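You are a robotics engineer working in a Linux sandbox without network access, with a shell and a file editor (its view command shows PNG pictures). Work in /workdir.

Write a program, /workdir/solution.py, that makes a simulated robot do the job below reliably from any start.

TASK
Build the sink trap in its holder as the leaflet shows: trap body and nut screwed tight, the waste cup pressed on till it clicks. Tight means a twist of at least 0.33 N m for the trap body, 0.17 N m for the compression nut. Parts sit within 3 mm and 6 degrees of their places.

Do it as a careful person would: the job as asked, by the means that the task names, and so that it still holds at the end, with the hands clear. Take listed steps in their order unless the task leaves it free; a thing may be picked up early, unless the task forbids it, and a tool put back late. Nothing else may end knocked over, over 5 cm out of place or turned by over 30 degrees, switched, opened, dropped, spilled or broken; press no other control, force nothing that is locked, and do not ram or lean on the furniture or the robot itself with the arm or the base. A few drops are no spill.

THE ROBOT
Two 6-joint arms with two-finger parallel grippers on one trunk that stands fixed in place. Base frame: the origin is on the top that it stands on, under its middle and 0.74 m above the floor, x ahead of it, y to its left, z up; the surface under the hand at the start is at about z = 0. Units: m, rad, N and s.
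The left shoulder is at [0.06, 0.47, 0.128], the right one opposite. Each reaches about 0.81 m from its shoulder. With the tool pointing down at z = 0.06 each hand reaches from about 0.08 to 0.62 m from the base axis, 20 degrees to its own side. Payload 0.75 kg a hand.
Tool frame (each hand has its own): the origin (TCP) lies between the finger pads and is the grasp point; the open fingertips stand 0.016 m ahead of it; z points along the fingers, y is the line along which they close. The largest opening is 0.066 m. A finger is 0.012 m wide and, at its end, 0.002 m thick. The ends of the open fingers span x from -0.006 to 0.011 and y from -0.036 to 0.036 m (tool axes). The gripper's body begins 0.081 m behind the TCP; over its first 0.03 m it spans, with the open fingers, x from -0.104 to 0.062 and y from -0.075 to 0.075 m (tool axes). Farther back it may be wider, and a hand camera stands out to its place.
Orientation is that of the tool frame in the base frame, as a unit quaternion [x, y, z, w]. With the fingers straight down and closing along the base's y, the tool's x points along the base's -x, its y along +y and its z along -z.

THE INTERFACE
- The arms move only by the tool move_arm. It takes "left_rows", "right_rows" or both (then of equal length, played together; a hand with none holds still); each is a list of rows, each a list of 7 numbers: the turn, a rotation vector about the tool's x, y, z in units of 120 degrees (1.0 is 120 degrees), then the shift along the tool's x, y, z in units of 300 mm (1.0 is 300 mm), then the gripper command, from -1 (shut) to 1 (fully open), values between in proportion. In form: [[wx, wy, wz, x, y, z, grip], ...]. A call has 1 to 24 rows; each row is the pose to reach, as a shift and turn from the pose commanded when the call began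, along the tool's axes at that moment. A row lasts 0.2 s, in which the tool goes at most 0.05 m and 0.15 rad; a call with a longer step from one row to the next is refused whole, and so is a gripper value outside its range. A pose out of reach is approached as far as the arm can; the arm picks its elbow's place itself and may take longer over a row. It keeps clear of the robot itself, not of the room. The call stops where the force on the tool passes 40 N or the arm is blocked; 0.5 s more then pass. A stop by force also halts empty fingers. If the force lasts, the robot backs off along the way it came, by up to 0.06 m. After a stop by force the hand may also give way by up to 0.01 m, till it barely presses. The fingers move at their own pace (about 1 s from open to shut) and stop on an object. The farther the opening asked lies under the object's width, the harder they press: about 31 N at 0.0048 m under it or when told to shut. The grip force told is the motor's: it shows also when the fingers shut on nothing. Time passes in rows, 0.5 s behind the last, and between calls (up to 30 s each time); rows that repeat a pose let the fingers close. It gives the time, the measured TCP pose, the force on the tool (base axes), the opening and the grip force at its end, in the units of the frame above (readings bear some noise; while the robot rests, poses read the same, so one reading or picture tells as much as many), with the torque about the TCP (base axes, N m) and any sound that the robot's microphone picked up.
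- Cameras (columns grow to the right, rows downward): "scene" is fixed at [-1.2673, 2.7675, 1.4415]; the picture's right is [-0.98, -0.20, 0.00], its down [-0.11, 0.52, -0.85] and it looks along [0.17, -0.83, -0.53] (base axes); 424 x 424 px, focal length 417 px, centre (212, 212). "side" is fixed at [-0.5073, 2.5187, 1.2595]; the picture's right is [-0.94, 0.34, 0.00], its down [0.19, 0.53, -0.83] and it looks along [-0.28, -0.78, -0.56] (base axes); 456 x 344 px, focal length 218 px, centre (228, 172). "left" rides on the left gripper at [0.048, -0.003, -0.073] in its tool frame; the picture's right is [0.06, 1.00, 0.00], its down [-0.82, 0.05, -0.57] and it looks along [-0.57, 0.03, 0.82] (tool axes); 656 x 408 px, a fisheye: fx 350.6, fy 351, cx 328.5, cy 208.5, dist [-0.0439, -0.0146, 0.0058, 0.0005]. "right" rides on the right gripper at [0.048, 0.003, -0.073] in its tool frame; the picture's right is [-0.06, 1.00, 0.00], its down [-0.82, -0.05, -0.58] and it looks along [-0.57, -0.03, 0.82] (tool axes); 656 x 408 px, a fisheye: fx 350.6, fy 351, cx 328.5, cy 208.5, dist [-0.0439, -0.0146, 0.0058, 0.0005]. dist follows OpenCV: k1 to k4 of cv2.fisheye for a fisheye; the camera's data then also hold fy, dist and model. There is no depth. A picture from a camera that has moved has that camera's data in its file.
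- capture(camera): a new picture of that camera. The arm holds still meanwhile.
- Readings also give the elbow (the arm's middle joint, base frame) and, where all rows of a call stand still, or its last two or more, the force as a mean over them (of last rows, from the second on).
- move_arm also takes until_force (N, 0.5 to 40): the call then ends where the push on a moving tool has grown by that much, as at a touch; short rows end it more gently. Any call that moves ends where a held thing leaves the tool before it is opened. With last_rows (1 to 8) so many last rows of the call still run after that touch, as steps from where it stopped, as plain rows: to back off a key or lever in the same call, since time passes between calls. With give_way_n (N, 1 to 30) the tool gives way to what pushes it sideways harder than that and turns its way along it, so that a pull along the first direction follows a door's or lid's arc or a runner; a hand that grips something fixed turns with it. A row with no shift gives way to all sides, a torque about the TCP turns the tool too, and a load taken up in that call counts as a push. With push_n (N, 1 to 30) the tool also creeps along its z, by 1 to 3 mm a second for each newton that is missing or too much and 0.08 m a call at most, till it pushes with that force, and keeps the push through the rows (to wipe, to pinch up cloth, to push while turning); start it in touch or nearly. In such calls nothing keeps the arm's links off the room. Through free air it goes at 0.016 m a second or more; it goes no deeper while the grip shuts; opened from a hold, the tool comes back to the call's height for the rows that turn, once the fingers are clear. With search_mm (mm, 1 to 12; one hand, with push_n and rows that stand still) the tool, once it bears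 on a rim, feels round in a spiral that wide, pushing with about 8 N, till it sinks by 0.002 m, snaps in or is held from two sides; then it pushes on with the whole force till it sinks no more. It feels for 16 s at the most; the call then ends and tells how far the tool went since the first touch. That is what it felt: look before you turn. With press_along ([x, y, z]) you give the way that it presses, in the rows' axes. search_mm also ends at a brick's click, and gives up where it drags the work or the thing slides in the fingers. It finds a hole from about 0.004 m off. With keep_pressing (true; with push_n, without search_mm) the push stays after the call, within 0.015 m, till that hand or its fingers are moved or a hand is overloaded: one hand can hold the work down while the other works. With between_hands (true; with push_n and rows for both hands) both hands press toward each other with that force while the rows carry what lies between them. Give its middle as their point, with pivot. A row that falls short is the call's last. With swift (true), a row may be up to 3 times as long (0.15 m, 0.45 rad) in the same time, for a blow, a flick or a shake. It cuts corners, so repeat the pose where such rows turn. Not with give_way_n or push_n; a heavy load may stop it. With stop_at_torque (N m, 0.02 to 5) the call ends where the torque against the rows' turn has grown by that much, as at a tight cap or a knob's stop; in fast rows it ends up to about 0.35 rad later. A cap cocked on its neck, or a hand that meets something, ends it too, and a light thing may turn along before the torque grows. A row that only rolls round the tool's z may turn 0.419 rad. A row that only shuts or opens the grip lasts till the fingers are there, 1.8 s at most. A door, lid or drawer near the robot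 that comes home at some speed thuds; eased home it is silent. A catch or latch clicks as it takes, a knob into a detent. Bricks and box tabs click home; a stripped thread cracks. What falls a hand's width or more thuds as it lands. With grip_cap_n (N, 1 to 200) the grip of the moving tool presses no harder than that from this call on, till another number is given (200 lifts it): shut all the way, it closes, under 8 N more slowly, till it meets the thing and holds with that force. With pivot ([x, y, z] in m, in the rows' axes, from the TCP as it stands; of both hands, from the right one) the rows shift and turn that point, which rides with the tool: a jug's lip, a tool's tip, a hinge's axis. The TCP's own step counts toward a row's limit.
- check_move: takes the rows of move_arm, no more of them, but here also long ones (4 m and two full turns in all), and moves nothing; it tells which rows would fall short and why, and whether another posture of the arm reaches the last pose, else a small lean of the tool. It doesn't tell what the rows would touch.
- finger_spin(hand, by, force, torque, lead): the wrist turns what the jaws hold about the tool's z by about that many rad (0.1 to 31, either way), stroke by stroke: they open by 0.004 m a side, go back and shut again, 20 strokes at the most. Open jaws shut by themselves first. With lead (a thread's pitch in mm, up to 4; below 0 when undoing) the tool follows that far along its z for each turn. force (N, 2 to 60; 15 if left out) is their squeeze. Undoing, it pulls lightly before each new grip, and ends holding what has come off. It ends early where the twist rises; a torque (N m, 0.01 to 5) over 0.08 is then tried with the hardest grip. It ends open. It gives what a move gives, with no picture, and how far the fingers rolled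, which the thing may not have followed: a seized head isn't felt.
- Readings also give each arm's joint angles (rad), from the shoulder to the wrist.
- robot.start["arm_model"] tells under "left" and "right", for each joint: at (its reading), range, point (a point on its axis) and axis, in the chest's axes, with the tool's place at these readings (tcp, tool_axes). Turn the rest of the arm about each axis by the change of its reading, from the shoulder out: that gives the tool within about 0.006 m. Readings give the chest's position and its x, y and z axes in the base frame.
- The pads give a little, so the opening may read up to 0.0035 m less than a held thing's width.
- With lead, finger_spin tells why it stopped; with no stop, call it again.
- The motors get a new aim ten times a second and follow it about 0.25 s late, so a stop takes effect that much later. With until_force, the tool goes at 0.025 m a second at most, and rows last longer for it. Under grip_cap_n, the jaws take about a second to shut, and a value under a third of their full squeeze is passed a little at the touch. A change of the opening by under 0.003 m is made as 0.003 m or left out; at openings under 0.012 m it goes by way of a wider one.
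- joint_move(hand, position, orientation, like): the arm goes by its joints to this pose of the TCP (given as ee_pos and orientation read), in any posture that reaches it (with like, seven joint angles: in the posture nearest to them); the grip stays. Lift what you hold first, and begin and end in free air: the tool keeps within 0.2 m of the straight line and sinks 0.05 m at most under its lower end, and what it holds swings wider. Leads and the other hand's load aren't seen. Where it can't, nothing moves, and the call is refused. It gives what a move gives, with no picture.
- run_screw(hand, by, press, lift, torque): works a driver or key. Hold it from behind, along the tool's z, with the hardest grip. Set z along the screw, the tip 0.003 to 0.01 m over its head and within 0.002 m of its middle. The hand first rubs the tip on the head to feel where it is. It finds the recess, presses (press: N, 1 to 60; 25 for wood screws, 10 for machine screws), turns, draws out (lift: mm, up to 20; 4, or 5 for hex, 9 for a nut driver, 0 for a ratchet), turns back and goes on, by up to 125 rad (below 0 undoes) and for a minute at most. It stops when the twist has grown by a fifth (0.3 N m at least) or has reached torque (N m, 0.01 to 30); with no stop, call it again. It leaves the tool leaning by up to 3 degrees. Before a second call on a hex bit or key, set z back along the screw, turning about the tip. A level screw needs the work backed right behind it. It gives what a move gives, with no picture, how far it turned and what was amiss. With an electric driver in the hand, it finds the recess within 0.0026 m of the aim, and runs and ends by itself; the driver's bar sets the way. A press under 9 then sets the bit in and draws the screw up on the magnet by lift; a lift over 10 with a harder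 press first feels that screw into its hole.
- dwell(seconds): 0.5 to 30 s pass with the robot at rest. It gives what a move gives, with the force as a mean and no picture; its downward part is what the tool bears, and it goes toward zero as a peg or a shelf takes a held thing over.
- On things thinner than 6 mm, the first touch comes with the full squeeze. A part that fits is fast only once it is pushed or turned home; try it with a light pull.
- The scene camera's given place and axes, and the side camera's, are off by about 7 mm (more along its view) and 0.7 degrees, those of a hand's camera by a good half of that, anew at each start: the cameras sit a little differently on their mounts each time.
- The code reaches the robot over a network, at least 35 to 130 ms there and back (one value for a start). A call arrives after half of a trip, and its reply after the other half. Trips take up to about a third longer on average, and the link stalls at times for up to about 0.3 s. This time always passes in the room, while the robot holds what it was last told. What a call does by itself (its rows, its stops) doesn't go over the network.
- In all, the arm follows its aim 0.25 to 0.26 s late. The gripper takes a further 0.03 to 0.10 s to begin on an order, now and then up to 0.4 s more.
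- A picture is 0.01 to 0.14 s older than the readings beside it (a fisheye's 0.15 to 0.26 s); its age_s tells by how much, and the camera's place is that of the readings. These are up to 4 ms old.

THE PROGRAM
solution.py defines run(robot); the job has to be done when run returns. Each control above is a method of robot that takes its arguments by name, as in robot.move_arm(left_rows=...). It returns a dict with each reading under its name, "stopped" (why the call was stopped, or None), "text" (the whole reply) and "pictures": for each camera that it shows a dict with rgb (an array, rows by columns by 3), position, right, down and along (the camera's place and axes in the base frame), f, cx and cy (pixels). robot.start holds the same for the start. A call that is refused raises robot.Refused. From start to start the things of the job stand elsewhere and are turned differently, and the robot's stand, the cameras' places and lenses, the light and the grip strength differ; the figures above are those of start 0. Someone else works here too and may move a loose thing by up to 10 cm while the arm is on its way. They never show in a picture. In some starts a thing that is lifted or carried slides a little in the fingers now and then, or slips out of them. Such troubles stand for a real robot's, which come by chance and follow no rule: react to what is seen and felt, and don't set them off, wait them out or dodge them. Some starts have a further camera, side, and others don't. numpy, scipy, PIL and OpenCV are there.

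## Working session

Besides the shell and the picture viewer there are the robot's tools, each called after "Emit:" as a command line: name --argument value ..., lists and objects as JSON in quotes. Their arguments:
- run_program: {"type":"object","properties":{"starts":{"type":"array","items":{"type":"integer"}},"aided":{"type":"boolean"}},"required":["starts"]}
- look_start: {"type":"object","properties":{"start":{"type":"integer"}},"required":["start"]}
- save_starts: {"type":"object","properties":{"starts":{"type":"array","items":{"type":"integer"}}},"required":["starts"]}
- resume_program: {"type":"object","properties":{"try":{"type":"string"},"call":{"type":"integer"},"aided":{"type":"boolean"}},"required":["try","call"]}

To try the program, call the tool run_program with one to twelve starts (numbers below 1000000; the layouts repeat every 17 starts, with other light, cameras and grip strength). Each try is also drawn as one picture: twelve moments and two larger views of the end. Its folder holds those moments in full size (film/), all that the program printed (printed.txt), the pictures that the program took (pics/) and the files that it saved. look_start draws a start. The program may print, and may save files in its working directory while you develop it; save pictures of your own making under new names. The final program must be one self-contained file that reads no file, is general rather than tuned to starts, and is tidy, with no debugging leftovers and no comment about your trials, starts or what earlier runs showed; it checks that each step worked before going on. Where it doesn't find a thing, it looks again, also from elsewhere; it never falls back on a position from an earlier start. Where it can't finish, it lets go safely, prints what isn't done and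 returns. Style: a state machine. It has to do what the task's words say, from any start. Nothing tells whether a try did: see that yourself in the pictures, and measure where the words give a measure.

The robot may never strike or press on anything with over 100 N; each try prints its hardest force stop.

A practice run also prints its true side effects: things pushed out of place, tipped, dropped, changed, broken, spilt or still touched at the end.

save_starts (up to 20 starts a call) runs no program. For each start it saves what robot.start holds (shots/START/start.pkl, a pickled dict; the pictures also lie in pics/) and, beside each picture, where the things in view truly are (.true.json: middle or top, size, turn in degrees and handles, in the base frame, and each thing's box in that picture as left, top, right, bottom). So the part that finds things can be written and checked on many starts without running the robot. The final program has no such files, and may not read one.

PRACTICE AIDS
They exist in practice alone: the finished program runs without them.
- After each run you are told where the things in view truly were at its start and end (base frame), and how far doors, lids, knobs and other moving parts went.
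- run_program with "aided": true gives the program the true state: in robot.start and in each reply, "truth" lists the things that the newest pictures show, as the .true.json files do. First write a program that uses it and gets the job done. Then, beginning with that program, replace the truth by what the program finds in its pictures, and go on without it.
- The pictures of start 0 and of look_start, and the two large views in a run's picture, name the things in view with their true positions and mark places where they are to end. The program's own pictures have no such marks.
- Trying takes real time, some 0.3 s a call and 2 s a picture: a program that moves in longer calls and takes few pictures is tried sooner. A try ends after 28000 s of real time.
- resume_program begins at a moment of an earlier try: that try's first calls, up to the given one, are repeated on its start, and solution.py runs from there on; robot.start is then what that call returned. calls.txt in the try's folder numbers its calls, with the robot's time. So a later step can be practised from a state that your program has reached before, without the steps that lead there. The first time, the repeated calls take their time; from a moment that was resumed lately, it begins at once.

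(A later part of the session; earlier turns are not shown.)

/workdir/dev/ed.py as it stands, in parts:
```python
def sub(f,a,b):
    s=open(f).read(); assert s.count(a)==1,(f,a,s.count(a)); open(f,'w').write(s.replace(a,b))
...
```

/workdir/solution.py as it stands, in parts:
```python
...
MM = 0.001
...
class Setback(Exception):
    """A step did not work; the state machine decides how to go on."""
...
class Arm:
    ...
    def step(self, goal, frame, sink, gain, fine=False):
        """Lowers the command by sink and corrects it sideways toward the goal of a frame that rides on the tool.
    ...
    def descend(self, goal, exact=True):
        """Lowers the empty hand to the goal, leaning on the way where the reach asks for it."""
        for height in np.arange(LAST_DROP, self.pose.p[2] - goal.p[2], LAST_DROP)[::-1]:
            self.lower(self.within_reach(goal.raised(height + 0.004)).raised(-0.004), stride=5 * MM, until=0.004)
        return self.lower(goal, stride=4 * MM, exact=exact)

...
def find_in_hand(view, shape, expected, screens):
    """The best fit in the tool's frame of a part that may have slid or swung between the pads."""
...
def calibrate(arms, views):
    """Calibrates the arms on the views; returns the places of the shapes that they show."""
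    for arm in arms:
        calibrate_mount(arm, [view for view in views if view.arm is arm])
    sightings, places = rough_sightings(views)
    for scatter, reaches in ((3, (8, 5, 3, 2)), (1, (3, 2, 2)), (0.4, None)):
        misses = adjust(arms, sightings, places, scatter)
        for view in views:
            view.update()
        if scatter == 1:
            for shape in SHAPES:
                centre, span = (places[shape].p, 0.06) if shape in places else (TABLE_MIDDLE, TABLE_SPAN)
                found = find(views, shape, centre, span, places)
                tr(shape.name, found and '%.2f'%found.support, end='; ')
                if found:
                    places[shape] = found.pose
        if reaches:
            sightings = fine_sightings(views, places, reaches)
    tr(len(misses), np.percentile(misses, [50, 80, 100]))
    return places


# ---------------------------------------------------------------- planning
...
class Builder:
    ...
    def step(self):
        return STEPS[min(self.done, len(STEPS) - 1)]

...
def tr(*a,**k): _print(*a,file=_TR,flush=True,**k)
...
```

```bash
cd /workdir; sed -n 1,290p src/60_builder.py
```

```text
# ----------------------------------------------------------- state machine

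RETRY_SHIFTS = np.array([(0, 0, 0), (0, 0, 0), (2.5, 0, 0), (-2.5, 0, 0), (0, 2.5, 0), (0, -2.5, 0)]) * MM
PITCH = 3 * MM
NOTCH = 1.2 * DEG
OPEN_RANGE = 0.42   # the distance from the shoulder at which the hand can lean any way
PATIENCE = 8        # visits to one state with one part


class Builder:
    """Each state is a method that returns the next state's name or raises a Setback."""

    def __init__(self, robot):
        self.robot = robot
        self.arms = [Arm(robot, name) for name in ("left", "right")]
        self.viewer = None      # the arm that has last measured the trap
        self.places = {}        # where each thing was last seen
        self.spots = []         # level places where parts have stood
        self.done = 0           # steps of the leaflet
        self.visits = Counter()     # to each state in this step
        self.snug = self.fastened = False
        self.held = None        # the part in the tool's frame
        self.goal = None        # the part as it meets the rim

    def run(self, state="survey"):
        while state:
            self.visits[state] += 1
            try:
                state = getattr(self, state)() if self.visits[state] <= PATIENCE else "give_up"
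            except (Setback, self.robot.Refused) as setback:
                print(f"{self.step.shape.name}, {state}: {setback}")
                state = None if state == "give_up" else "recover"
        if self.done < len(STEPS):
            print("Not done:", ", ".join(step.shape.name for step in STEPS[self.done:]))

    @property
    def step(self):
        return STEPS[min(self.done, len(STEPS) - 1)]

    @property
    def stack(self):
        return [HOLDER] + [step.shape for step in STEPS[:self.done]]

    @property
    def trap(self):
        """The places of the holder and of all that is set in it."""
        return {shape: place for shape, place in self.places.items() if apart(place.p, self.places[HOLDER].p) < 0.02}

    @property
    def load(self):
        """Points of the held part, in the tool's frame."""
        return self.held.outward(self.step.shape.edges[::9, 0]) if self.held else np.zeros((0, 3))

    def on_axis(self, height):
        return np.r_[self.places[HOLDER].p[:2], height * MM]

    # Moving and looking.

    def travel(self, goal, rest=2):
        carried = self.step.shape if self.held else None
        self.arm.go(*plan_way(self.arm, goal, self.places, carried, self.load), goal, rest=rest)

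    def park(self):
        self.travel(Pose([0.3, self.arm.side * 0.37, 0.2], hand_axes(-self.arm.side * 0.5, 0)), rest=0)

    def use(self, arm):
        if arm is not self.arm:
            self.park()
            self.arm = arm

    def nearest(self, point):
        return min(self.arms, key=lambda arm: norm(point - arm.shoulder))

    def take_over(self, arm):
        """Lets an arm that comes to work on the trap see it for itself, as the two calibrations differ a little."""
        self.use(arm)
        if self.viewer is not arm:
            self.view_trap()

    def view_trap(self):
        """Looks at the trap from two sides and takes its axis from its highest rim."""
        trap = self.trap
        rim = [step.onto for step in STEPS if step.onto in trap][-1]
        views = self.look_at(trap[rim].p + rim.crown, 0.17)
        found = pin_down(views, rim, trap[rim], 6, 7, neighbours(rim, trap[rim], trap))
        tr('axis', round(found.support, 2), found.count, (found.pose.p - trap[rim].p) / MM, round(wrap(found.pose.yaw - trap[rim].yaw, 60 * DEG) / DEG))
        if found.support > 0.4:
            trap[rim] = found.pose
            for shape, place in trap.items():
                self.places[shape] = Pose(np.r_[found.pose.p[:2], place.p[2]], place.R)
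        self.viewer = self.arm
        return views

    def look_at(self, point, distance, close_up=True):
        views = []
        for swing in (-28, 28):
            pose = plan_view(self.arm, point, distance, swing + 7 * (self.visits["recover"] % 3), self.places)
            if pose:
                self.travel(pose)
                views.append(self.arm.look(close_up))
        return views

    def holding(self):
        return self.held is not None and self.arm.gap > 0.3 * self.step.width * MM

    def upright_at(self, point):
        """The held part standing at the point, turned so that the wrist is straight."""
        return Pose(point, about_z(self.arm.bearing(point) + np.pi / 2 - heading(self.held.R[1])))

    def put_down(self, spots):
        """Stands the held part on the first of the spots that is free and in reach."""
        arm, step = self.arm, self.step
        for spot, swing in product(spots, np.array([0, 30, -30, 60, -60, 90, -90, 120, -120]) * DEG):
            place = self.upright_at(spot).swung(swing, spot)
            pose = place * self.held.inverse()
            if arm.reaches(pose, 0.01) and clearance(pose, step.opening, self.places, step.shape, self.load) > 0.005:
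                break
        else:
            raise Setback("no spot is free")
        tr('putdown', place.p / MM)
        self.travel(arm.within_reach(pose.raised(HOVER)))
        if arm.lower(place, self.held) > 6 * MM:
            raise Setback("something is in the way")
        arm.grip(step.opening)
        self.places[step.shape], self.held = place, None
        arm.lift(0.008)
        arm.rise(step.shape.height - step.tips * MM + HOVER)
        arm.opening = WIDEST

    def close(self, width, squeeze):
        self.arm.grip(0, squeeze)
        if abs(self.arm.gap / MM - width + 1) > min(3.5, width / 2):
            raise Setback("the fingers did not close on it")

    def measure(self):
        """Looks at the part in the hand."""
        if not self.holding():
            raise Setback("the hand is empty")
        view, hand = self.arm.look(), self.arm.pose.inverse()
        found = find_in_hand(view, self.step.shape, self.held, [(shape, hand * self.places[shape]) for shape in self.stack])
        tr('held', self.arm.gap, round(found.support, 2), found.pose.twist_from(self.held) / doubt(1, 1, 1, 1))
        if found.support > 0.35 and found.count > 35:
            self.held = found.pose
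        return view

    def sight(self):
        """Measures the part in the hand and the rim under it in one picture; tells whether that rim is there."""
        step, view = self.step, self.measure()
        place, rim = self.places[step.onto], self.on_axis(step.entry)
        screens = [(shape, self.places[shape]) for shape in self.stack if shape is not step.onto]
        found = seek([view], step.onto, place, 4, 0, screens=screens + [(step.shape, self.arm.pose * self.held)])
        ray, shift = unit(rim - view.camera.p), found.pose.p - place.p
        shift -= ray * (shift @ ray)
        tr('target', round(found.support, 2), found.count, shift / MM)
        if found.support > 0.5 and found.count > 45:
            self.goal = Pose(rim + shift, self.goal.R)
        return found.support > 0.3

    @property
    def miss(self):
        return (self.arm.pose * self.held).p - self.goal.p

    @property
    def headroom(self):
        """The height of the tool at which the fingertips are clear of the trap."""
        return max(self.step.entry * MM, self.step.rest * MM + self.step.shape.height) + FINGERTIPS[2] + HOVER

    def straddle(self, height, opening, sweeps, yaw=None):
        """Brings the fingers over the trap; returns their pose at that height (mm) on its axis, and a free sweep."""
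        self.take_over(plan_stroke(self.arms, self.on_axis(height), self.places, sweeps, yaw)[0])
        arm, pose, sweep = plan_stroke([self.arm], self.on_axis(height), self.places, sweeps, yaw)
        tr('straddle', arm.name, round(180 - pose.tilt / DEG), round(sweep / DEG), round(arm.joints_for(pose)[5] / DEG))
        over = arm.within_reach(pose.raised(self.headroom - pose.p[2]))
        arm.opening = opening
        self.travel(over, rest=1)
        arm.settle(over)
        return pose, sweep

    def withdraw(self):
        """Lifts the open fingers clear of the trap."""
        arm = self.arm
        arm.lift(0.02)
        arm.rise(max(self.headroom - arm.pose.p[2], 0.005))
        arm.opening = WIDEST

    def back_off(self):
        """Opens the hand and takes it up from wherever it is."""
        arm = self.arm
        arm.ease_off()
        arm.grip(max(arm.opening, self.step.opening))
        arm.rise(0.04)
        arm.opening = WIDEST

    def resume(self):
        """The state in which to go on with an empty hand."""
        return "inspect" if self.step.shape in self.trap else "locate"

    # The states.

    def survey(self):
        """Looks over the table with both hands and calibrates them."""
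        for arm in self.arms:
            arm.go(survey_poses(arm)[0])
        views = []
        for arm in self.arms:
            for pose in survey_poses(arm):
                arm.go(pose, rest=2)
                views.append(arm.look(close_up=False))
            spots, scores = max((search([view], HOLDER, TABLE_MIDDLE, 0.3, 0, 2 * MM) for view in views[-2:]),
                                key=lambda result: result[1].max())
            holder = spots[np.argmax(scores)] + HOLDER.crown
            for swing, least_lean, distance in ((-50, 0, 0.2), (0, 25, 0.27), (50, 0, 0.2), (0, -15, 0.17)):
                poses = [arm.aimed_at(holder, distance, arm.bearing(holder) + swing * DEG, lean * DEG)
                         for lean in range(least_lean, 50, 5)]
                poses = [pose.raised(max(0.12 - pose.p[2], 0)) for pose in poses]
                for pose in [pose for pose in poses if arm.reaches(pose, 0.005)][:1]:
                    arm.go(pose, rest=2)
                    views.append(arm.look(close_up=False))
            self.arm = arm
            self.park()
        self.places = calibrate(self.arms, views)
        self.spots = level_spots(self.places)
        return "locate"

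    def locate(self):
        """Takes a close look at where the next part was last seen."""
        shape = self.step.shape
        if shape not in self.places:
            return "search"
        place = self.places[shape]
        self.take_over(self.nearest(place.p))
        views = self.look_at(place.p + shape.height / 2 * UP, 0.18)
        found = pin_down(views, shape, place, 5, 5, neighbours(shape, place, self.places))
        tr('locate', round(found.support, 2), found.count, found.pose.twist_from(place) / doubt(1, 1, 1, 1), round(found.pose.yaw / DEG))
        if found.support < (0.45 if shape in RINGS else 0.35):
            return "search"
        self.places[shape] = found.pose
        return "pick"

    def search(self):
        """Looks for a missing part all over the table."""
        shape = self.step.shape
        last = self.places.pop(shape, Pose(TABLE_MIDDLE)).p
        views = []
        for arm in sorted(self.arms, key=lambda arm: norm(last - arm.shoulder)):
            self.use(arm)
            for pose in survey_poses(arm):
                if clearance(pose, WIDEST, self.places) > HOVER:
                    self.travel(pose)
                    views.append(arm.look(close_up=False))
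            found = find(views, shape, TABLE_MIDDLE, TABLE_SPAN, self.places, (0, 4, 12, 25))
            tr('search', found and (round(found.support, 2), found.pose.p / MM))
            if found:
                self.places[shape] = found.pose
                return "locate"
        return "give_up"

    def find_trap(self):
        """Looks where the holder stands now; what is built in it has gone along."""
        last = self.places[HOLDER]
        loose = {shape: place for shape, place in self.places.items() if shape not in self.trap}
        self.use(self.nearest(last.p))
        self.viewer = None
        found = find(self.look_at(last.p + HOLDER.crown, 0.25), HOLDER, last.p, 0.15, loose)
        if not found:
            raise Setback("the holder is not in sight")
        tr('trap', round(found.support, 2), (found.pose.p - last.p) / MM, wrap(found.pose.yaw - last.yaw, HOLDER.period) / DEG)
        angle, shift = wrap(found.pose.yaw - last.yaw, HOLDER.period), (found.pose.p - last.p) * [1, 1, 0]
        for shape, place in self.trap.items():
            self.places[shape] = place.swung(angle, last.p).shifted(shift)
        return self.resume()

    def pick(self):
        step, shape = self.step, self.step.shape
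        arm, grasp = plan_grasp(self.arms, step, self.places)
        self.take_over(arm)
        rise = shape.height - step.tips * MM + HOVER
        self.travel(arm.within_reach(grasp.shifted(grasp.R[:, 2] * rise / grasp.R[2, 2])))
        views = [arm.look()]
        found = seek(views, shape, self.places[shape], 5, 0)
        if found.support < 0.45:
            found = seek(views, shape, self.places[shape], 8, 6)
        shift = found.pose.p - self.places[shape].p
        tr('pick', arm.name, 'lean', round(180 - grasp.tilt / DEG), round(found.support, 2), found.count, shift / MM)
        if found.support < 0.37:
            raise Setback("it is no longer there")
        grasp, place = grasp.shifted(shift), self.places[shape].shifted(shift)
```

```bash
cd /workdir; sed -n 291,540p src/60_builder.py; cat dev/hooks.py
```

```text
        arm.opening = step.opening
        arm.go(arm.within_reach(grasp.raised(rise - 0.005)))
        if arm.descend(grasp) > 5 * MM:
            raise Setback("the fingers met something")
        self.close(step.width, step.squeeze)
        self.held = arm.pose.inverse() * place
        self.snug = self.fastened = False
        arm.lift(0.008, self.held)
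        arm.rise(HOVER, rest=2)
        self.measure()
        return "carry"

    def carry(self):
        """Brings the part over the trap, upright, and the bowl with its flats along the holder's."""
        step, arm = self.step, self.arm
        self.goal = self.upright_at(self.on_axis(step.entry))
        if step.shape is BOWL:
            self.goal = self.goal.swung(wrap(self.places[HOLDER].yaw - self.goal.yaw, BOWL.period), self.goal.p)
        if not arm.reaches(self.goal.raised(HOVER + 0.005) * self.held.inverse(), 0):
            return "regrip"
        self.travel(self.goal.raised(HOVER + 0.01) * self.held.inverse(), rest=0)
        arm.go(self.goal.raised(HOVER) * self.held.inverse(), rest=1)
        return "align"

    def regrip(self):
        """Puts the part down on an open spot, where it can be gripped in a better way."""
        self.put_down(sorted(self.spots, key=lambda spot: abs(apart(spot, self.arm.shoulder) - OPEN_RANGE)))
        return "locate"

    def align(self):
        step, arm = self.step, self.arm
        if not self.sight() and not self.visits["find_trap"]:
            self.put_down([self.places[step.shape].p] + self.spots)
            return "find_trap"
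        if (arm.pose * self.held).tilt > 4 * DEG and self.visits["carry"] < 4:
            return "carry"
        if step.wall:
            return "centre"
        shift = RETRY_SHIFTS[self.visits["insert"] % len(RETRY_SHIFTS)]
        self.goal = self.goal.shifted(about_z(arm.bearing(self.goal.p)) @ shift)
        arm.settle(self.goal.raised(max(self.miss[2], 0.008)), self.held)
        return "insert"

    def centre(self):
        """Centres a ring on the rim, as low as can be with the fingertips still clear of it."""
        arm = self.arm
        for attempt in range(5):
            depth = self.held.inward(TIP_CORNERS)[:, 2].min()
            arm.lower(self.goal.raised(2 * MM), self.held, stride=2.5 * MM, exact=True, until=MM)
            arm.settle(self.goal.raised(self.miss[2]), self.held, within=0.5 * MM)
            arm.lower(self.goal.raised(MM - depth), self.held, stride=MM, exact=True, until=MM)
            self.sight()
            spare = arm.pose.outward(TIP_CORNERS)[:, 2].min() - self.goal.p[2]
            tr('miss', self.miss / MM, round(spare / MM, 1), arm.push)
            if norm(self.miss[:2]) < (1 + 0.3 * attempt) * MM and 0.5 * MM < spare < 4 * MM:
                return "release"
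            arm.lift(2 * MM - self.miss[2], self.held)
        raise Setback("it does not come over the rim")

    def insert(self):
        """Lowers the part into its place, twisting it to and fro if it sticks."""
        step, arm = self.step, self.arm
        rest = self.goal.raised((step.rest - step.entry) * MM)
        for listener in self.arms:
            listener.clicks = 0
        arm.lower(self.goal.raised(MM), self.held, stride=2.5 * MM)
        left = arm.lower(rest, self.held, gain=0.25)
        for angle in (5, -5, 10, -10, 15, -15):
            if left < 3 * MM:
                break
            for _ in range(4):
                arm.step(Pose((arm.pose * self.held).p, about_z(angle * DEG) @ rest.R), self.held, 0, 0.35)
            left = arm.lower(Pose(rest.p, about_z((arm.pose * self.held).yaw)), self.held, gain=0.25)
            tr('twist', angle, round(left / MM, 1))
        self.measure()
        part = arm.pose * self.held
        tr('miss', (part.p - rest.p) / MM, round(part.tilt / DEG))
        if part.p[2] > rest.p[2] + 3.5 * MM or part.tilt > 10 * DEG:
            raise Setback("it missed the rim")
        return "release"

    def release(self):
        self.arm.grip(self.step.opening)
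        self.held = None
        self.places[self.step.shape] = Pose(self.on_axis(self.step.rest), self.goal.R)
        self.withdraw()
        return "inspect"

    def inspect(self):
        """Looks whether the part sits in its place, and decides what it still needs."""
        step, shape = self.step, self.step.shape
        views = self.view_trap()
        seat = Pose(self.on_axis(step.seat), about_z(self.places[shape].yaw))
        screens = [(other, self.places[other]) for other in self.stack]
        found = pin_down(views, shape, seat.raised(4 * MM), 4, 8, screens)
        off = found.pose.p - seat.p
        tr('inspect', round(found.support, 2), found.count, off / MM, round(found.pose.yaw / DEG))
        seen = found.support > (0.38 if shape in RINGS else 0.3) and norm(off[:2]) < 5 * MM
        seated = seen and off[2] < 3 * MM
        if shape in RINGS:
            hung = seek_askew(views, shape, self.on_axis(step.entry - 6), (15, 30, 45, 60), 10, 6, screens)
            tr('hung', round(hung.support, 2), round(hung.pose.tilt / DEG)) if hung.support > .35 else 0
            top = hung.pose.outward(shape.edges[:, 0])[:, 2].max()
            hangs = hung.support > max(found.support, 0.45) and top > seat.p[2] + shape.height + 5 * MM
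            if hangs and top > (step.entry + 2) * MM:
                self.places[shape] = hung.pose
                return "unhook"
            if hangs or (seen and not seated):
                return "press"
        if not seen:
            return "search" if self.visits["find_trap"] else "find_trap"
        self.places[shape] = Pose(seat.p + off * UP, about_z(found.pose.yaw))
        if step.torque and not self.snug:
            return "screw"
        if step.torque and seated and not self.fastened:
            return "tighten"
        if shape is CUP and not self.fastened:
            return "press"
        if not seated:
            self.snug = self.fastened = False
            raise Setback("it is not home")
        self.done += 1
        self.visits.clear()
        return "locate" if self.done < len(STEPS) else "finish"

    def unhook(self):
        """With one fingertip, pushes the high side of a ring that hangs on the rim outward, then presses on it."""
        step, ring = self.step, self.places[self.step.shape]
        outward, neck = -unit(ring.R[:, 2] * [1, 1, 0]), -step.shape.marks[1][0] * MM
        inside = (ring.outward(step.shape.height * UP) - self.on_axis(0)) @ outward + neck * np.cos(ring.tilt) - 0.011
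        gap = 0.036 if step.onto is BOWL else 0     # astride the catcher's stem
        pose, _ = self.straddle(step.entry, gap, (0,), heading(outward) + 90 * DEG)
        arm, tip = self.arm, Pose(TIP_CORNERS.mean(axis=0) + [0, np.sign(outward @ pose.R[:, 1]) * gap / 2, 0])
        axis = Pose(self.on_axis(step.entry + 1.5 + 5 * abs(pose.R[2, 0])), pose.R)
        over = axis.shifted(inside * outward).raised(0.025)
        arm.go(arm.within_reach(over * tip.inverse()))
        arm.descend(axis.shifted(inside * outward) * tip.inverse())
        for radius in np.r_[np.arange(inside, neck - 3 * MM, 4 * MM), neck - 2 * MM, neck - 6 * MM]:
            arm.settle(axis.shifted(radius * outward), tip)
        arm.lift(0.011, tip)
        edge = axis.shifted((neck - 1.3 * MM) * outward)
        arm.settle(edge.raised(0.011), tip, within=0.6 * MM)
        arm.lower(edge, tip, stride=2 * MM, exact=True)
        self.withdraw()
        return "inspect"

    def screw(self):
        """Runs the part down its thread in strokes till it is snug, resting on it so that the trap is not lifted."""
        step, foot = self.step, self.places[self.step.shape].p[2]
        pose, sweep = self.straddle(foot / MM + step.tips + 4, step.opening, (144, 96))
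        arm, way = self.arm, max(foot - step.seat * MM, 0)
        arm.descend(pose)
        for sunk in np.arange(0, way + 1.5 * PITCH, PITCH * sweep / (2 * np.pi)):
            arm.settle(pose.raised(-min(sunk, way)))
            start = arm.backward(arm.command)[5]
            self.close(step.width, 18)
            arm.ease_off(6)
            stopped = arm.roll(sweep, pace=6 * DEG, stop_at_torque=0.12)
            tr('stroke', (arm.pose.p - pose.raised(-min(sunk, way)).p) / MM, round(arm.joints[5] / DEG), arm.push, arm.read("wrist_torque")[2], arm.gap)
            arm.opening = step.opening
            arm.ease_off()
            arm.grip(step.opening)
            if stopped:
                break
            arm.roll(arm.sense * (start - arm.backward(arm.command)[5]))
        self.snug = True
        self.withdraw()
        return "inspect"

    def tighten(self):
        """Turns the part on by degrees with the hardest grip, bearing down so that the holder stays put."""
        step, place = self.step, self.places[self.step.shape]
        width, height = step.ledge
        outlet = place.yaw if step.shape.period else None
        pose, sweep = self.straddle(step.seat + height, WIDEST, (45, 30), outlet)
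        arm, twists = self.arm, [0.0, 0.0]
        if arm.descend(pose) > 4 * MM:
            raise Setback("the fingers met something")
        self.close(width, 200)
        tr('hard', arm.read("grasp_force"), arm.gap, (arm.pose.p - pose.p) / MM)
        arm.bear_down(step.press)
        while min(twists[-2:]) < step.torque and len(twists) * NOTCH < sweep:
            arm.roll(NOTCH if twists[-1] < step.torque else 0)
            twists.append(arm.read("wrist_torque")[2])
            tr('tighten', 0, 0, '%d/%d' % (100 * twists[-1], arm.push))
        tr('turned', (arm.pose.twist_from(pose) / doubt(1, 1, 1, 1))[[0, 1, 2, 5]], arm.gap, arm.read("wrist_force"))
        self.fastened = self.snug = min(twists[-2:]) >= step.torque
        arm.ease_off()
        arm.grip(WIDEST)
        self.withdraw()
        if not self.fastened:
            raise Setback("it is not tight yet")
        return "inspect"

    def press(self):
        """Presses the part home with the fingertips; the cup has to click."""
        step = self.step
        gap, height = step.ledge
        pose, _ = self.straddle(step.seat + height, gap * MM, (0,))
        left = self.arm.descend(pose, exact=False)
        if not any(arm.clicks for arm in self.arms):
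            self.arm.bear_down(step.press)
        tr('press', round(left / MM, 1), (self.arm.pose.p - pose.p) / MM, self.arm.read("wrist_force"))
        self.fastened = any(arm.clicks for arm in self.arms) or step.shape is not CUP
        self.arm.ease_off()
        self.withdraw()
        if not self.fastened:
            raise Setback("it did not click")
        return "inspect"

    def recover(self):
        """Gets the hand clear after a setback and takes the step up again where it stands."""
        arm, shape = self.arm, self.step.shape
        if not self.places:
            return "survey"
        if self.holding():
            for _ in range(6):
                if clearance(arm.pose, arm.gap, self.places, shape, self.load) < 0.012:
                    arm.lift(0.012, self.held)
            self.measure()
            return "carry"
        if self.held:
            self.places[shape], self.held = Pose((arm.pose * self.held).p * [1, 1, 0]), None
            if shape in self.trap:
                self.places[shape] = Pose(self.on_axis(self.step.rest))
        self.back_off()
        return self.resume()

    def give_up(self):
        """Puts back what the hand holds."""
        if self.holding():
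            self.put_down([self.places[self.step.shape].p] + self.spots)
        self.back_off()
        self.park()

    def finish(self):
        self.park()
        print("The sink trap is built.")


def run(robot):
    Builder(robot).run()

# ======== dev hooks
import pickle,os,sys,traceback
np.set_printoptions(precision=2,suppress=True,linewidth=200)
_BY={s.name:s for s in SHAPES}
def _enc(x):
    if isinstance(x,Pose): return ('#P',x.p,x.R)
    if isinstance(x,Shape): return ('#S',x.name)
    if isinstance(x,Arm): return ('#A',x.name)
    if isinstance(x,Counter): return x
    if isinstance(x,dict): return ('#D',[(_enc(k),_enc(v)) for k,v in x.items()])
    if isinstance(x,(list,tuple)): return ('#L',[_enc(v) for v in x])
    if isinstance(x,View): return None
    return x
def _dec(x,A):
    if not isinstance(x,tuple): return x
    return {'#P':lambda:Pose(x[1],x[2]),'#S':lambda:_BY[x[1]],'#A':lambda:A[x[1]],'#D':lambda:{_dec(k,A):_dec(v,A) for k,v in x[1]},'#L':lambda:[_dec(v,A) for v in x[1]]}[x[0]]()
_TR=open('trace.txt','w'); _print=print
def tr(*a,**k): _print(*a,file=_TR,flush=True,**k)
def print(*a,**k):
    tr(*a,**k)
    if not QUIET: _print(*a,**k)
class _Proxy:
    def __init__(s,r,n,start): s.r=r; s.n=n; s.start=start; s.truth=None; s.clock=0
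    def __getattr__(s,k):
        f=getattr(s.r,k)
        if k=='Refused': return f
        def g(**kw):
            s.n+=1; rep=f(**kw); s.clock=rep.get('clock',s.clock)
            if k=='capture': s.truth=rep.get('truth')
            else:
                extra=[l for l in rep['text'].split('\n') if not l.startswith(('left_','right_','left joints','right joints','clock','chest','hardest','stops so','head pan','every row is in'))]
                if extra: tr('   #%d %s:'%(s.n,k),' | '.join(extra)[:600])
            rep.pop('truth',None)
            return rep
        return g
def run(robot):
    ck=pickle.load(open(RESUME,'rb')) if RESUME else None
    start=ck['start'] if ck else {k:v for k,v in robot.start.items() if k!='pictures'}
    if not ck: start['pictures']={h:{k:v for k,v in robot.start['pictures'][h].items() if k!='rgb'} for h in('left','right')}
    rb=_Proxy(robot,ck['n'] if ck else 0,start); B=Builder(rb); A={a.name:a for a in B.arms}; tag=['']
    os.makedirs('ck',exist_ok=True); VF=open('views.pkl','wb')
    def dump(): return dict(n=rb.n,start=start,B={k:_enc(v) for k,v in B.__dict__.items() if k!='robot' and not callable(v)},A={h:{k:_enc(v) for k,v in a.__dict__.items() if k!='robot'} for h,a in A.items()})
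    if ck:
        for k,v in ck['B'].items(): setattr(B,k,_dec(v,A))
        for h in A:
            for k,v in ck['A'][h].items(): setattr(A[h],k,_dec(v,A))
    if ck and not B.spots:
        import glob
        c0=pickle.load(open(sorted(glob.glob(os.path.dirname(RESUME)+'/*_0locate.pkl'))[0],'rb'))
        B.spots=level_spots(_dec(c0['B']['places'],A))
    look,step=Arm.look,Arm.step
    def look2(a,*r,**k):
        v=look(a,*r,**k); pickle.dump(dict(dump(),tag=tag[0],arm=a.name,pic=v.picture,truth=rb.truth,close=v.close_up),VF); VF.flush()
        if rb.truth and B.done<len(STEPS) and B.places:
            tr('   view',rb.n,[(t['name'][-6:],t['centre'][:2],t['foot_top_z'],t['tilt'],t.get('yaw')) for t in rb.truth if t['name'] in(B.step.shape.name,B.step.onto.name)])
        else: tr('   view',rb.n)
        return v
    def step2(a,goal,frame,*r,**k):
        e=step(a,goal,frame,*r,**k); tr('      s',rb.n,(e/MM).round(1),((a.pose*frame).twist_from(goal)[3:]/DEG).round(1),a.read('wrist_force')); return e
    Arm.look,Arm.step=look2,step2
    play=Arm.play; MF=open('moves.pkl','wb')
    def play2(a,c,**k):
        r=play(a,c,**k); pickle.dump(dict(n=rb.n,t=rb.clock,tag=tag[0],arm=a.name,rows=len(c),qc=a.backward(a.command),q=a.backward(a.reading),qj=a.joints,p=a.pose.p,F=a.read('wrist_force'),T=a.read('wrist_torque'),gap=a.gap,drag=a.drag),MF); MF.flush(); return r
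    Arm.play=play2
    class Stop(BaseException): pass
    def wrapst(name):
        f=getattr(B,name)
        def g():
            tag[0]=f'{B.done}{name}'; tr(f'== {tag[0]} call {rb.n} t {rb.clock}')
            pickle.dump(dict(dump(),state=name),open(f'ck/{rb.n}_{tag[0]}.pkl','wb'))
            if tag[0]==STOP or name==STOP: raise Stop()
            return f()
        g.__name__=name; setattr(B,name,g)
    for name in STATES: wrapst(name)
    try:
        if 'experiment' in globals(): experiment(B,rb)
        elif ck: B.run(ck['state'])
        else: B.run()
    except Stop: pass
    except Exception: _print(traceback.format_exc()[-400:]); tr(traceback.format_exc())
    _print('END',tag[0],rb.n)
```

```bash
cd /workdir/dev && cat ed.py && cat > /tmp/e1.py <<'EOF'
from ed import *
sub(B,'        left = self.arm.descend(pose, exact=False)\n','        self.arm.descend(pose, exact=False)\n')
sub(B,"tr('press', round(left / MM, 1), ","tr('press', ")
sub(B,'''        found = find_in_hand(view, self.step.shape, self.held, [(shape, hand * self.places[shape]) for shape in self.stack])
''','''        screens = [(shape, hand * self.places[shape]) for shape in self.stack]
        found = find_in_hand(view, self.step.shape, self.held, screens)
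''')
sub(C,'''    tr(len(misses), np.percentile(misses, [50, 80, 100]))
''','''    tr(len(misses), np.percentile(misses, [50, 80, 100]))
    if np.sum(misses < 1) < 25:
        raise Setback("the pictures of the table do not agree")
''')
EOF
PYTHONPATH=. python3 /tmp/e1.py; cd ..; ./mk.py final; awk 'length>120' solution.py; python3 -m pyflakes solution.py; wc solution.py; cat e.sh c.sh
```

```text
def sub(f,a,b):
    s=open(f).read(); assert s.count(a)==1,(f,a,s.count(a)); open(f,'w').write(s.replace(a,b))
def between(f,a,b,new):
    s=open(f).read(); i=s.index(a); j=s.index(b,i+1) if b else len(s); open(f,'w').write(s[:i]+new+s[j:])
H,A,S,V,C,P,B=['/workdir/src/'+n+'.py' for n in '00_head 10_arm 20_shapes 30_vision 40_calib 50_plan 60_builder'.split()]
 1595  9141 76154 solution.py
#!/bin/bash
# e.sh RUN : only the unusual events
python3 - "$@" <<'P'
import sys,glob,re
for f in sorted(glob.glob(f'/workdir/runs/{sys.argv[1]}*/trace.txt')):
    out=[]; tag=''; last=''
    for l in open(f):
        l=l.strip(); m=re.match(r'== (\d+)(\w+) call (\d+)',l)
        if m: tag=m[1]+m[2][:4]+m[3]; end=m[2]; continue
        w=l.replace('[',' ').replace(']',' ').split()
        if not w or w[0] in('s','view','straddle','hard','tighten','turned') or l.startswith('trap holder ') or 'torque grew' in l or 'snap' in l: continue
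        x=[float(t) for t in w[1:] if re.fullmatch(r'-?[\d.]+(e.\d+)?',t)]
        if w[0]=='held' and tag[1:5]=='inse' and x[1]<.35: continue
        if w[0]=='inspect' and x[0]>.4 and tag[0] in '17' and max(map(abs,x[2:4]))<2.5: continue
        if w[0]=='held' and x[1]>.33 and max(map(abs,x[2:5]))<3 and max(map(abs,x[5:7]))<8: continue
        if w[0]=='locate' and x[0]>.48 and max(map(abs,x[2:5]))<3: continue
        if w[0]=='pick' and x[1]>.45 and max(map(abs,x[3:6]))<2: continue
        if w[0]=='target' and (x[1]<=45 or x[0]<=.5 or x[0]>.4 and max(map(abs,x[2:5]))<1.8): continue
        if w[0]=='miss' and max(map(abs,x[:2]))<2 and x[2]<2.5: continue
        if w[0]=='inspect' and x[0]>.48 and max(map(abs,x[2:4]))<2.5: continue
        if w[0]=='stroke' and max(map(abs,x[:2]))<4 and abs(x[2])<7: continue
        if w[0]=='axis' and x[0]>.45 and max(map(abs,x[2:4]))<2.5: continue
        if w[0]=='held' and tag[:5] in('1inse','6inse') and x[4]>6: continue
        if w[0]=='inspect' and tag[0] in '25' and x[0]<.5: continue
        if w[0]=='locate' and x[0]>.44 and max(map(abs,x[2:4]))<3: continue
        if l.startswith('The sink'): continue
        if w[0]=='press' and x[0]<3.5: continue
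        l=re.sub(r'\[[^\]]*\]',lambda m:'['+' '.join('%g'%round(float(x),1) for x in m[0][1:-1].split())+']' if re.fullmatch(r'[-\d\. e\[\]+]+',m[0]) else m[0],l)
        out.append((f'<{tag}> ' if tag!=last else '')+re.sub(r'\b0\.','.',l).replace('; the commanded pose is now the measured one','').replace(' move_arm:','')[:130]); last=tag
    print('#####',f.split('/')[-2],tag,' '.join(out)[:int(sys.argv[2]) if len(sys.argv)>2 else 1000])
P
#!/bin/bash
# c.sh RUN [regex of steps] : compact trace
python3 - "$@" <<'P'
import sys,glob,re
pat=sys.argv[2] if len(sys.argv)>2 else '.'
drop=sys.argv[3] if len(sys.argv)>3 else 'zzz'
for f in sorted(glob.glob(f'/workdir/runs/{sys.argv[1]}*/trace.txt')):
    print('\n#####',f.split('/')[-2],end=''); cur=None; L=[l.strip() for l in open(f)]
    for i,l in enumerate(L):
        if l.startswith(('s ','view ')): continue
        m=re.match(r'== (\d+)(\w+) call (\d+)',l)
        if m:
            if m[1]!=cur and re.fullmatch(pat,m[1]): print(f'\n[{m[1]}]',end='')
            cur=m[1]; l=f'{m[2][:3].upper()}{m[3]}'
        if l.startswith('tighten'): w=l.split(); l=w[3]
        if l.startswith('held'):
            w=l.replace('[',' ').replace(']',' ').split(); t=[float(x) for x in w[3:9]]
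            if max(map(abs,t[:3]))<1.7 and max(map(abs,t[3:5]))<3: l='h'+w[2].lstrip('0')
        if cur and re.fullmatch(pat,cur) and not re.match(drop,l):
            l=re.sub(r'\[[^\]]*\]',lambda m:'['+' '.join('%g'%round(float(x),1) for x in m[0][1:-1].split())+']' if re.fullmatch(r'[-\d\. e\[\]+]+',m[0]) else m[0],l)
            print(' '+re.sub(r'\b0\.','.',l)[:200].replace('; the commanded pose is now the measured one',''),end='')
print()
P
python3.13: No module named pyflakes
```

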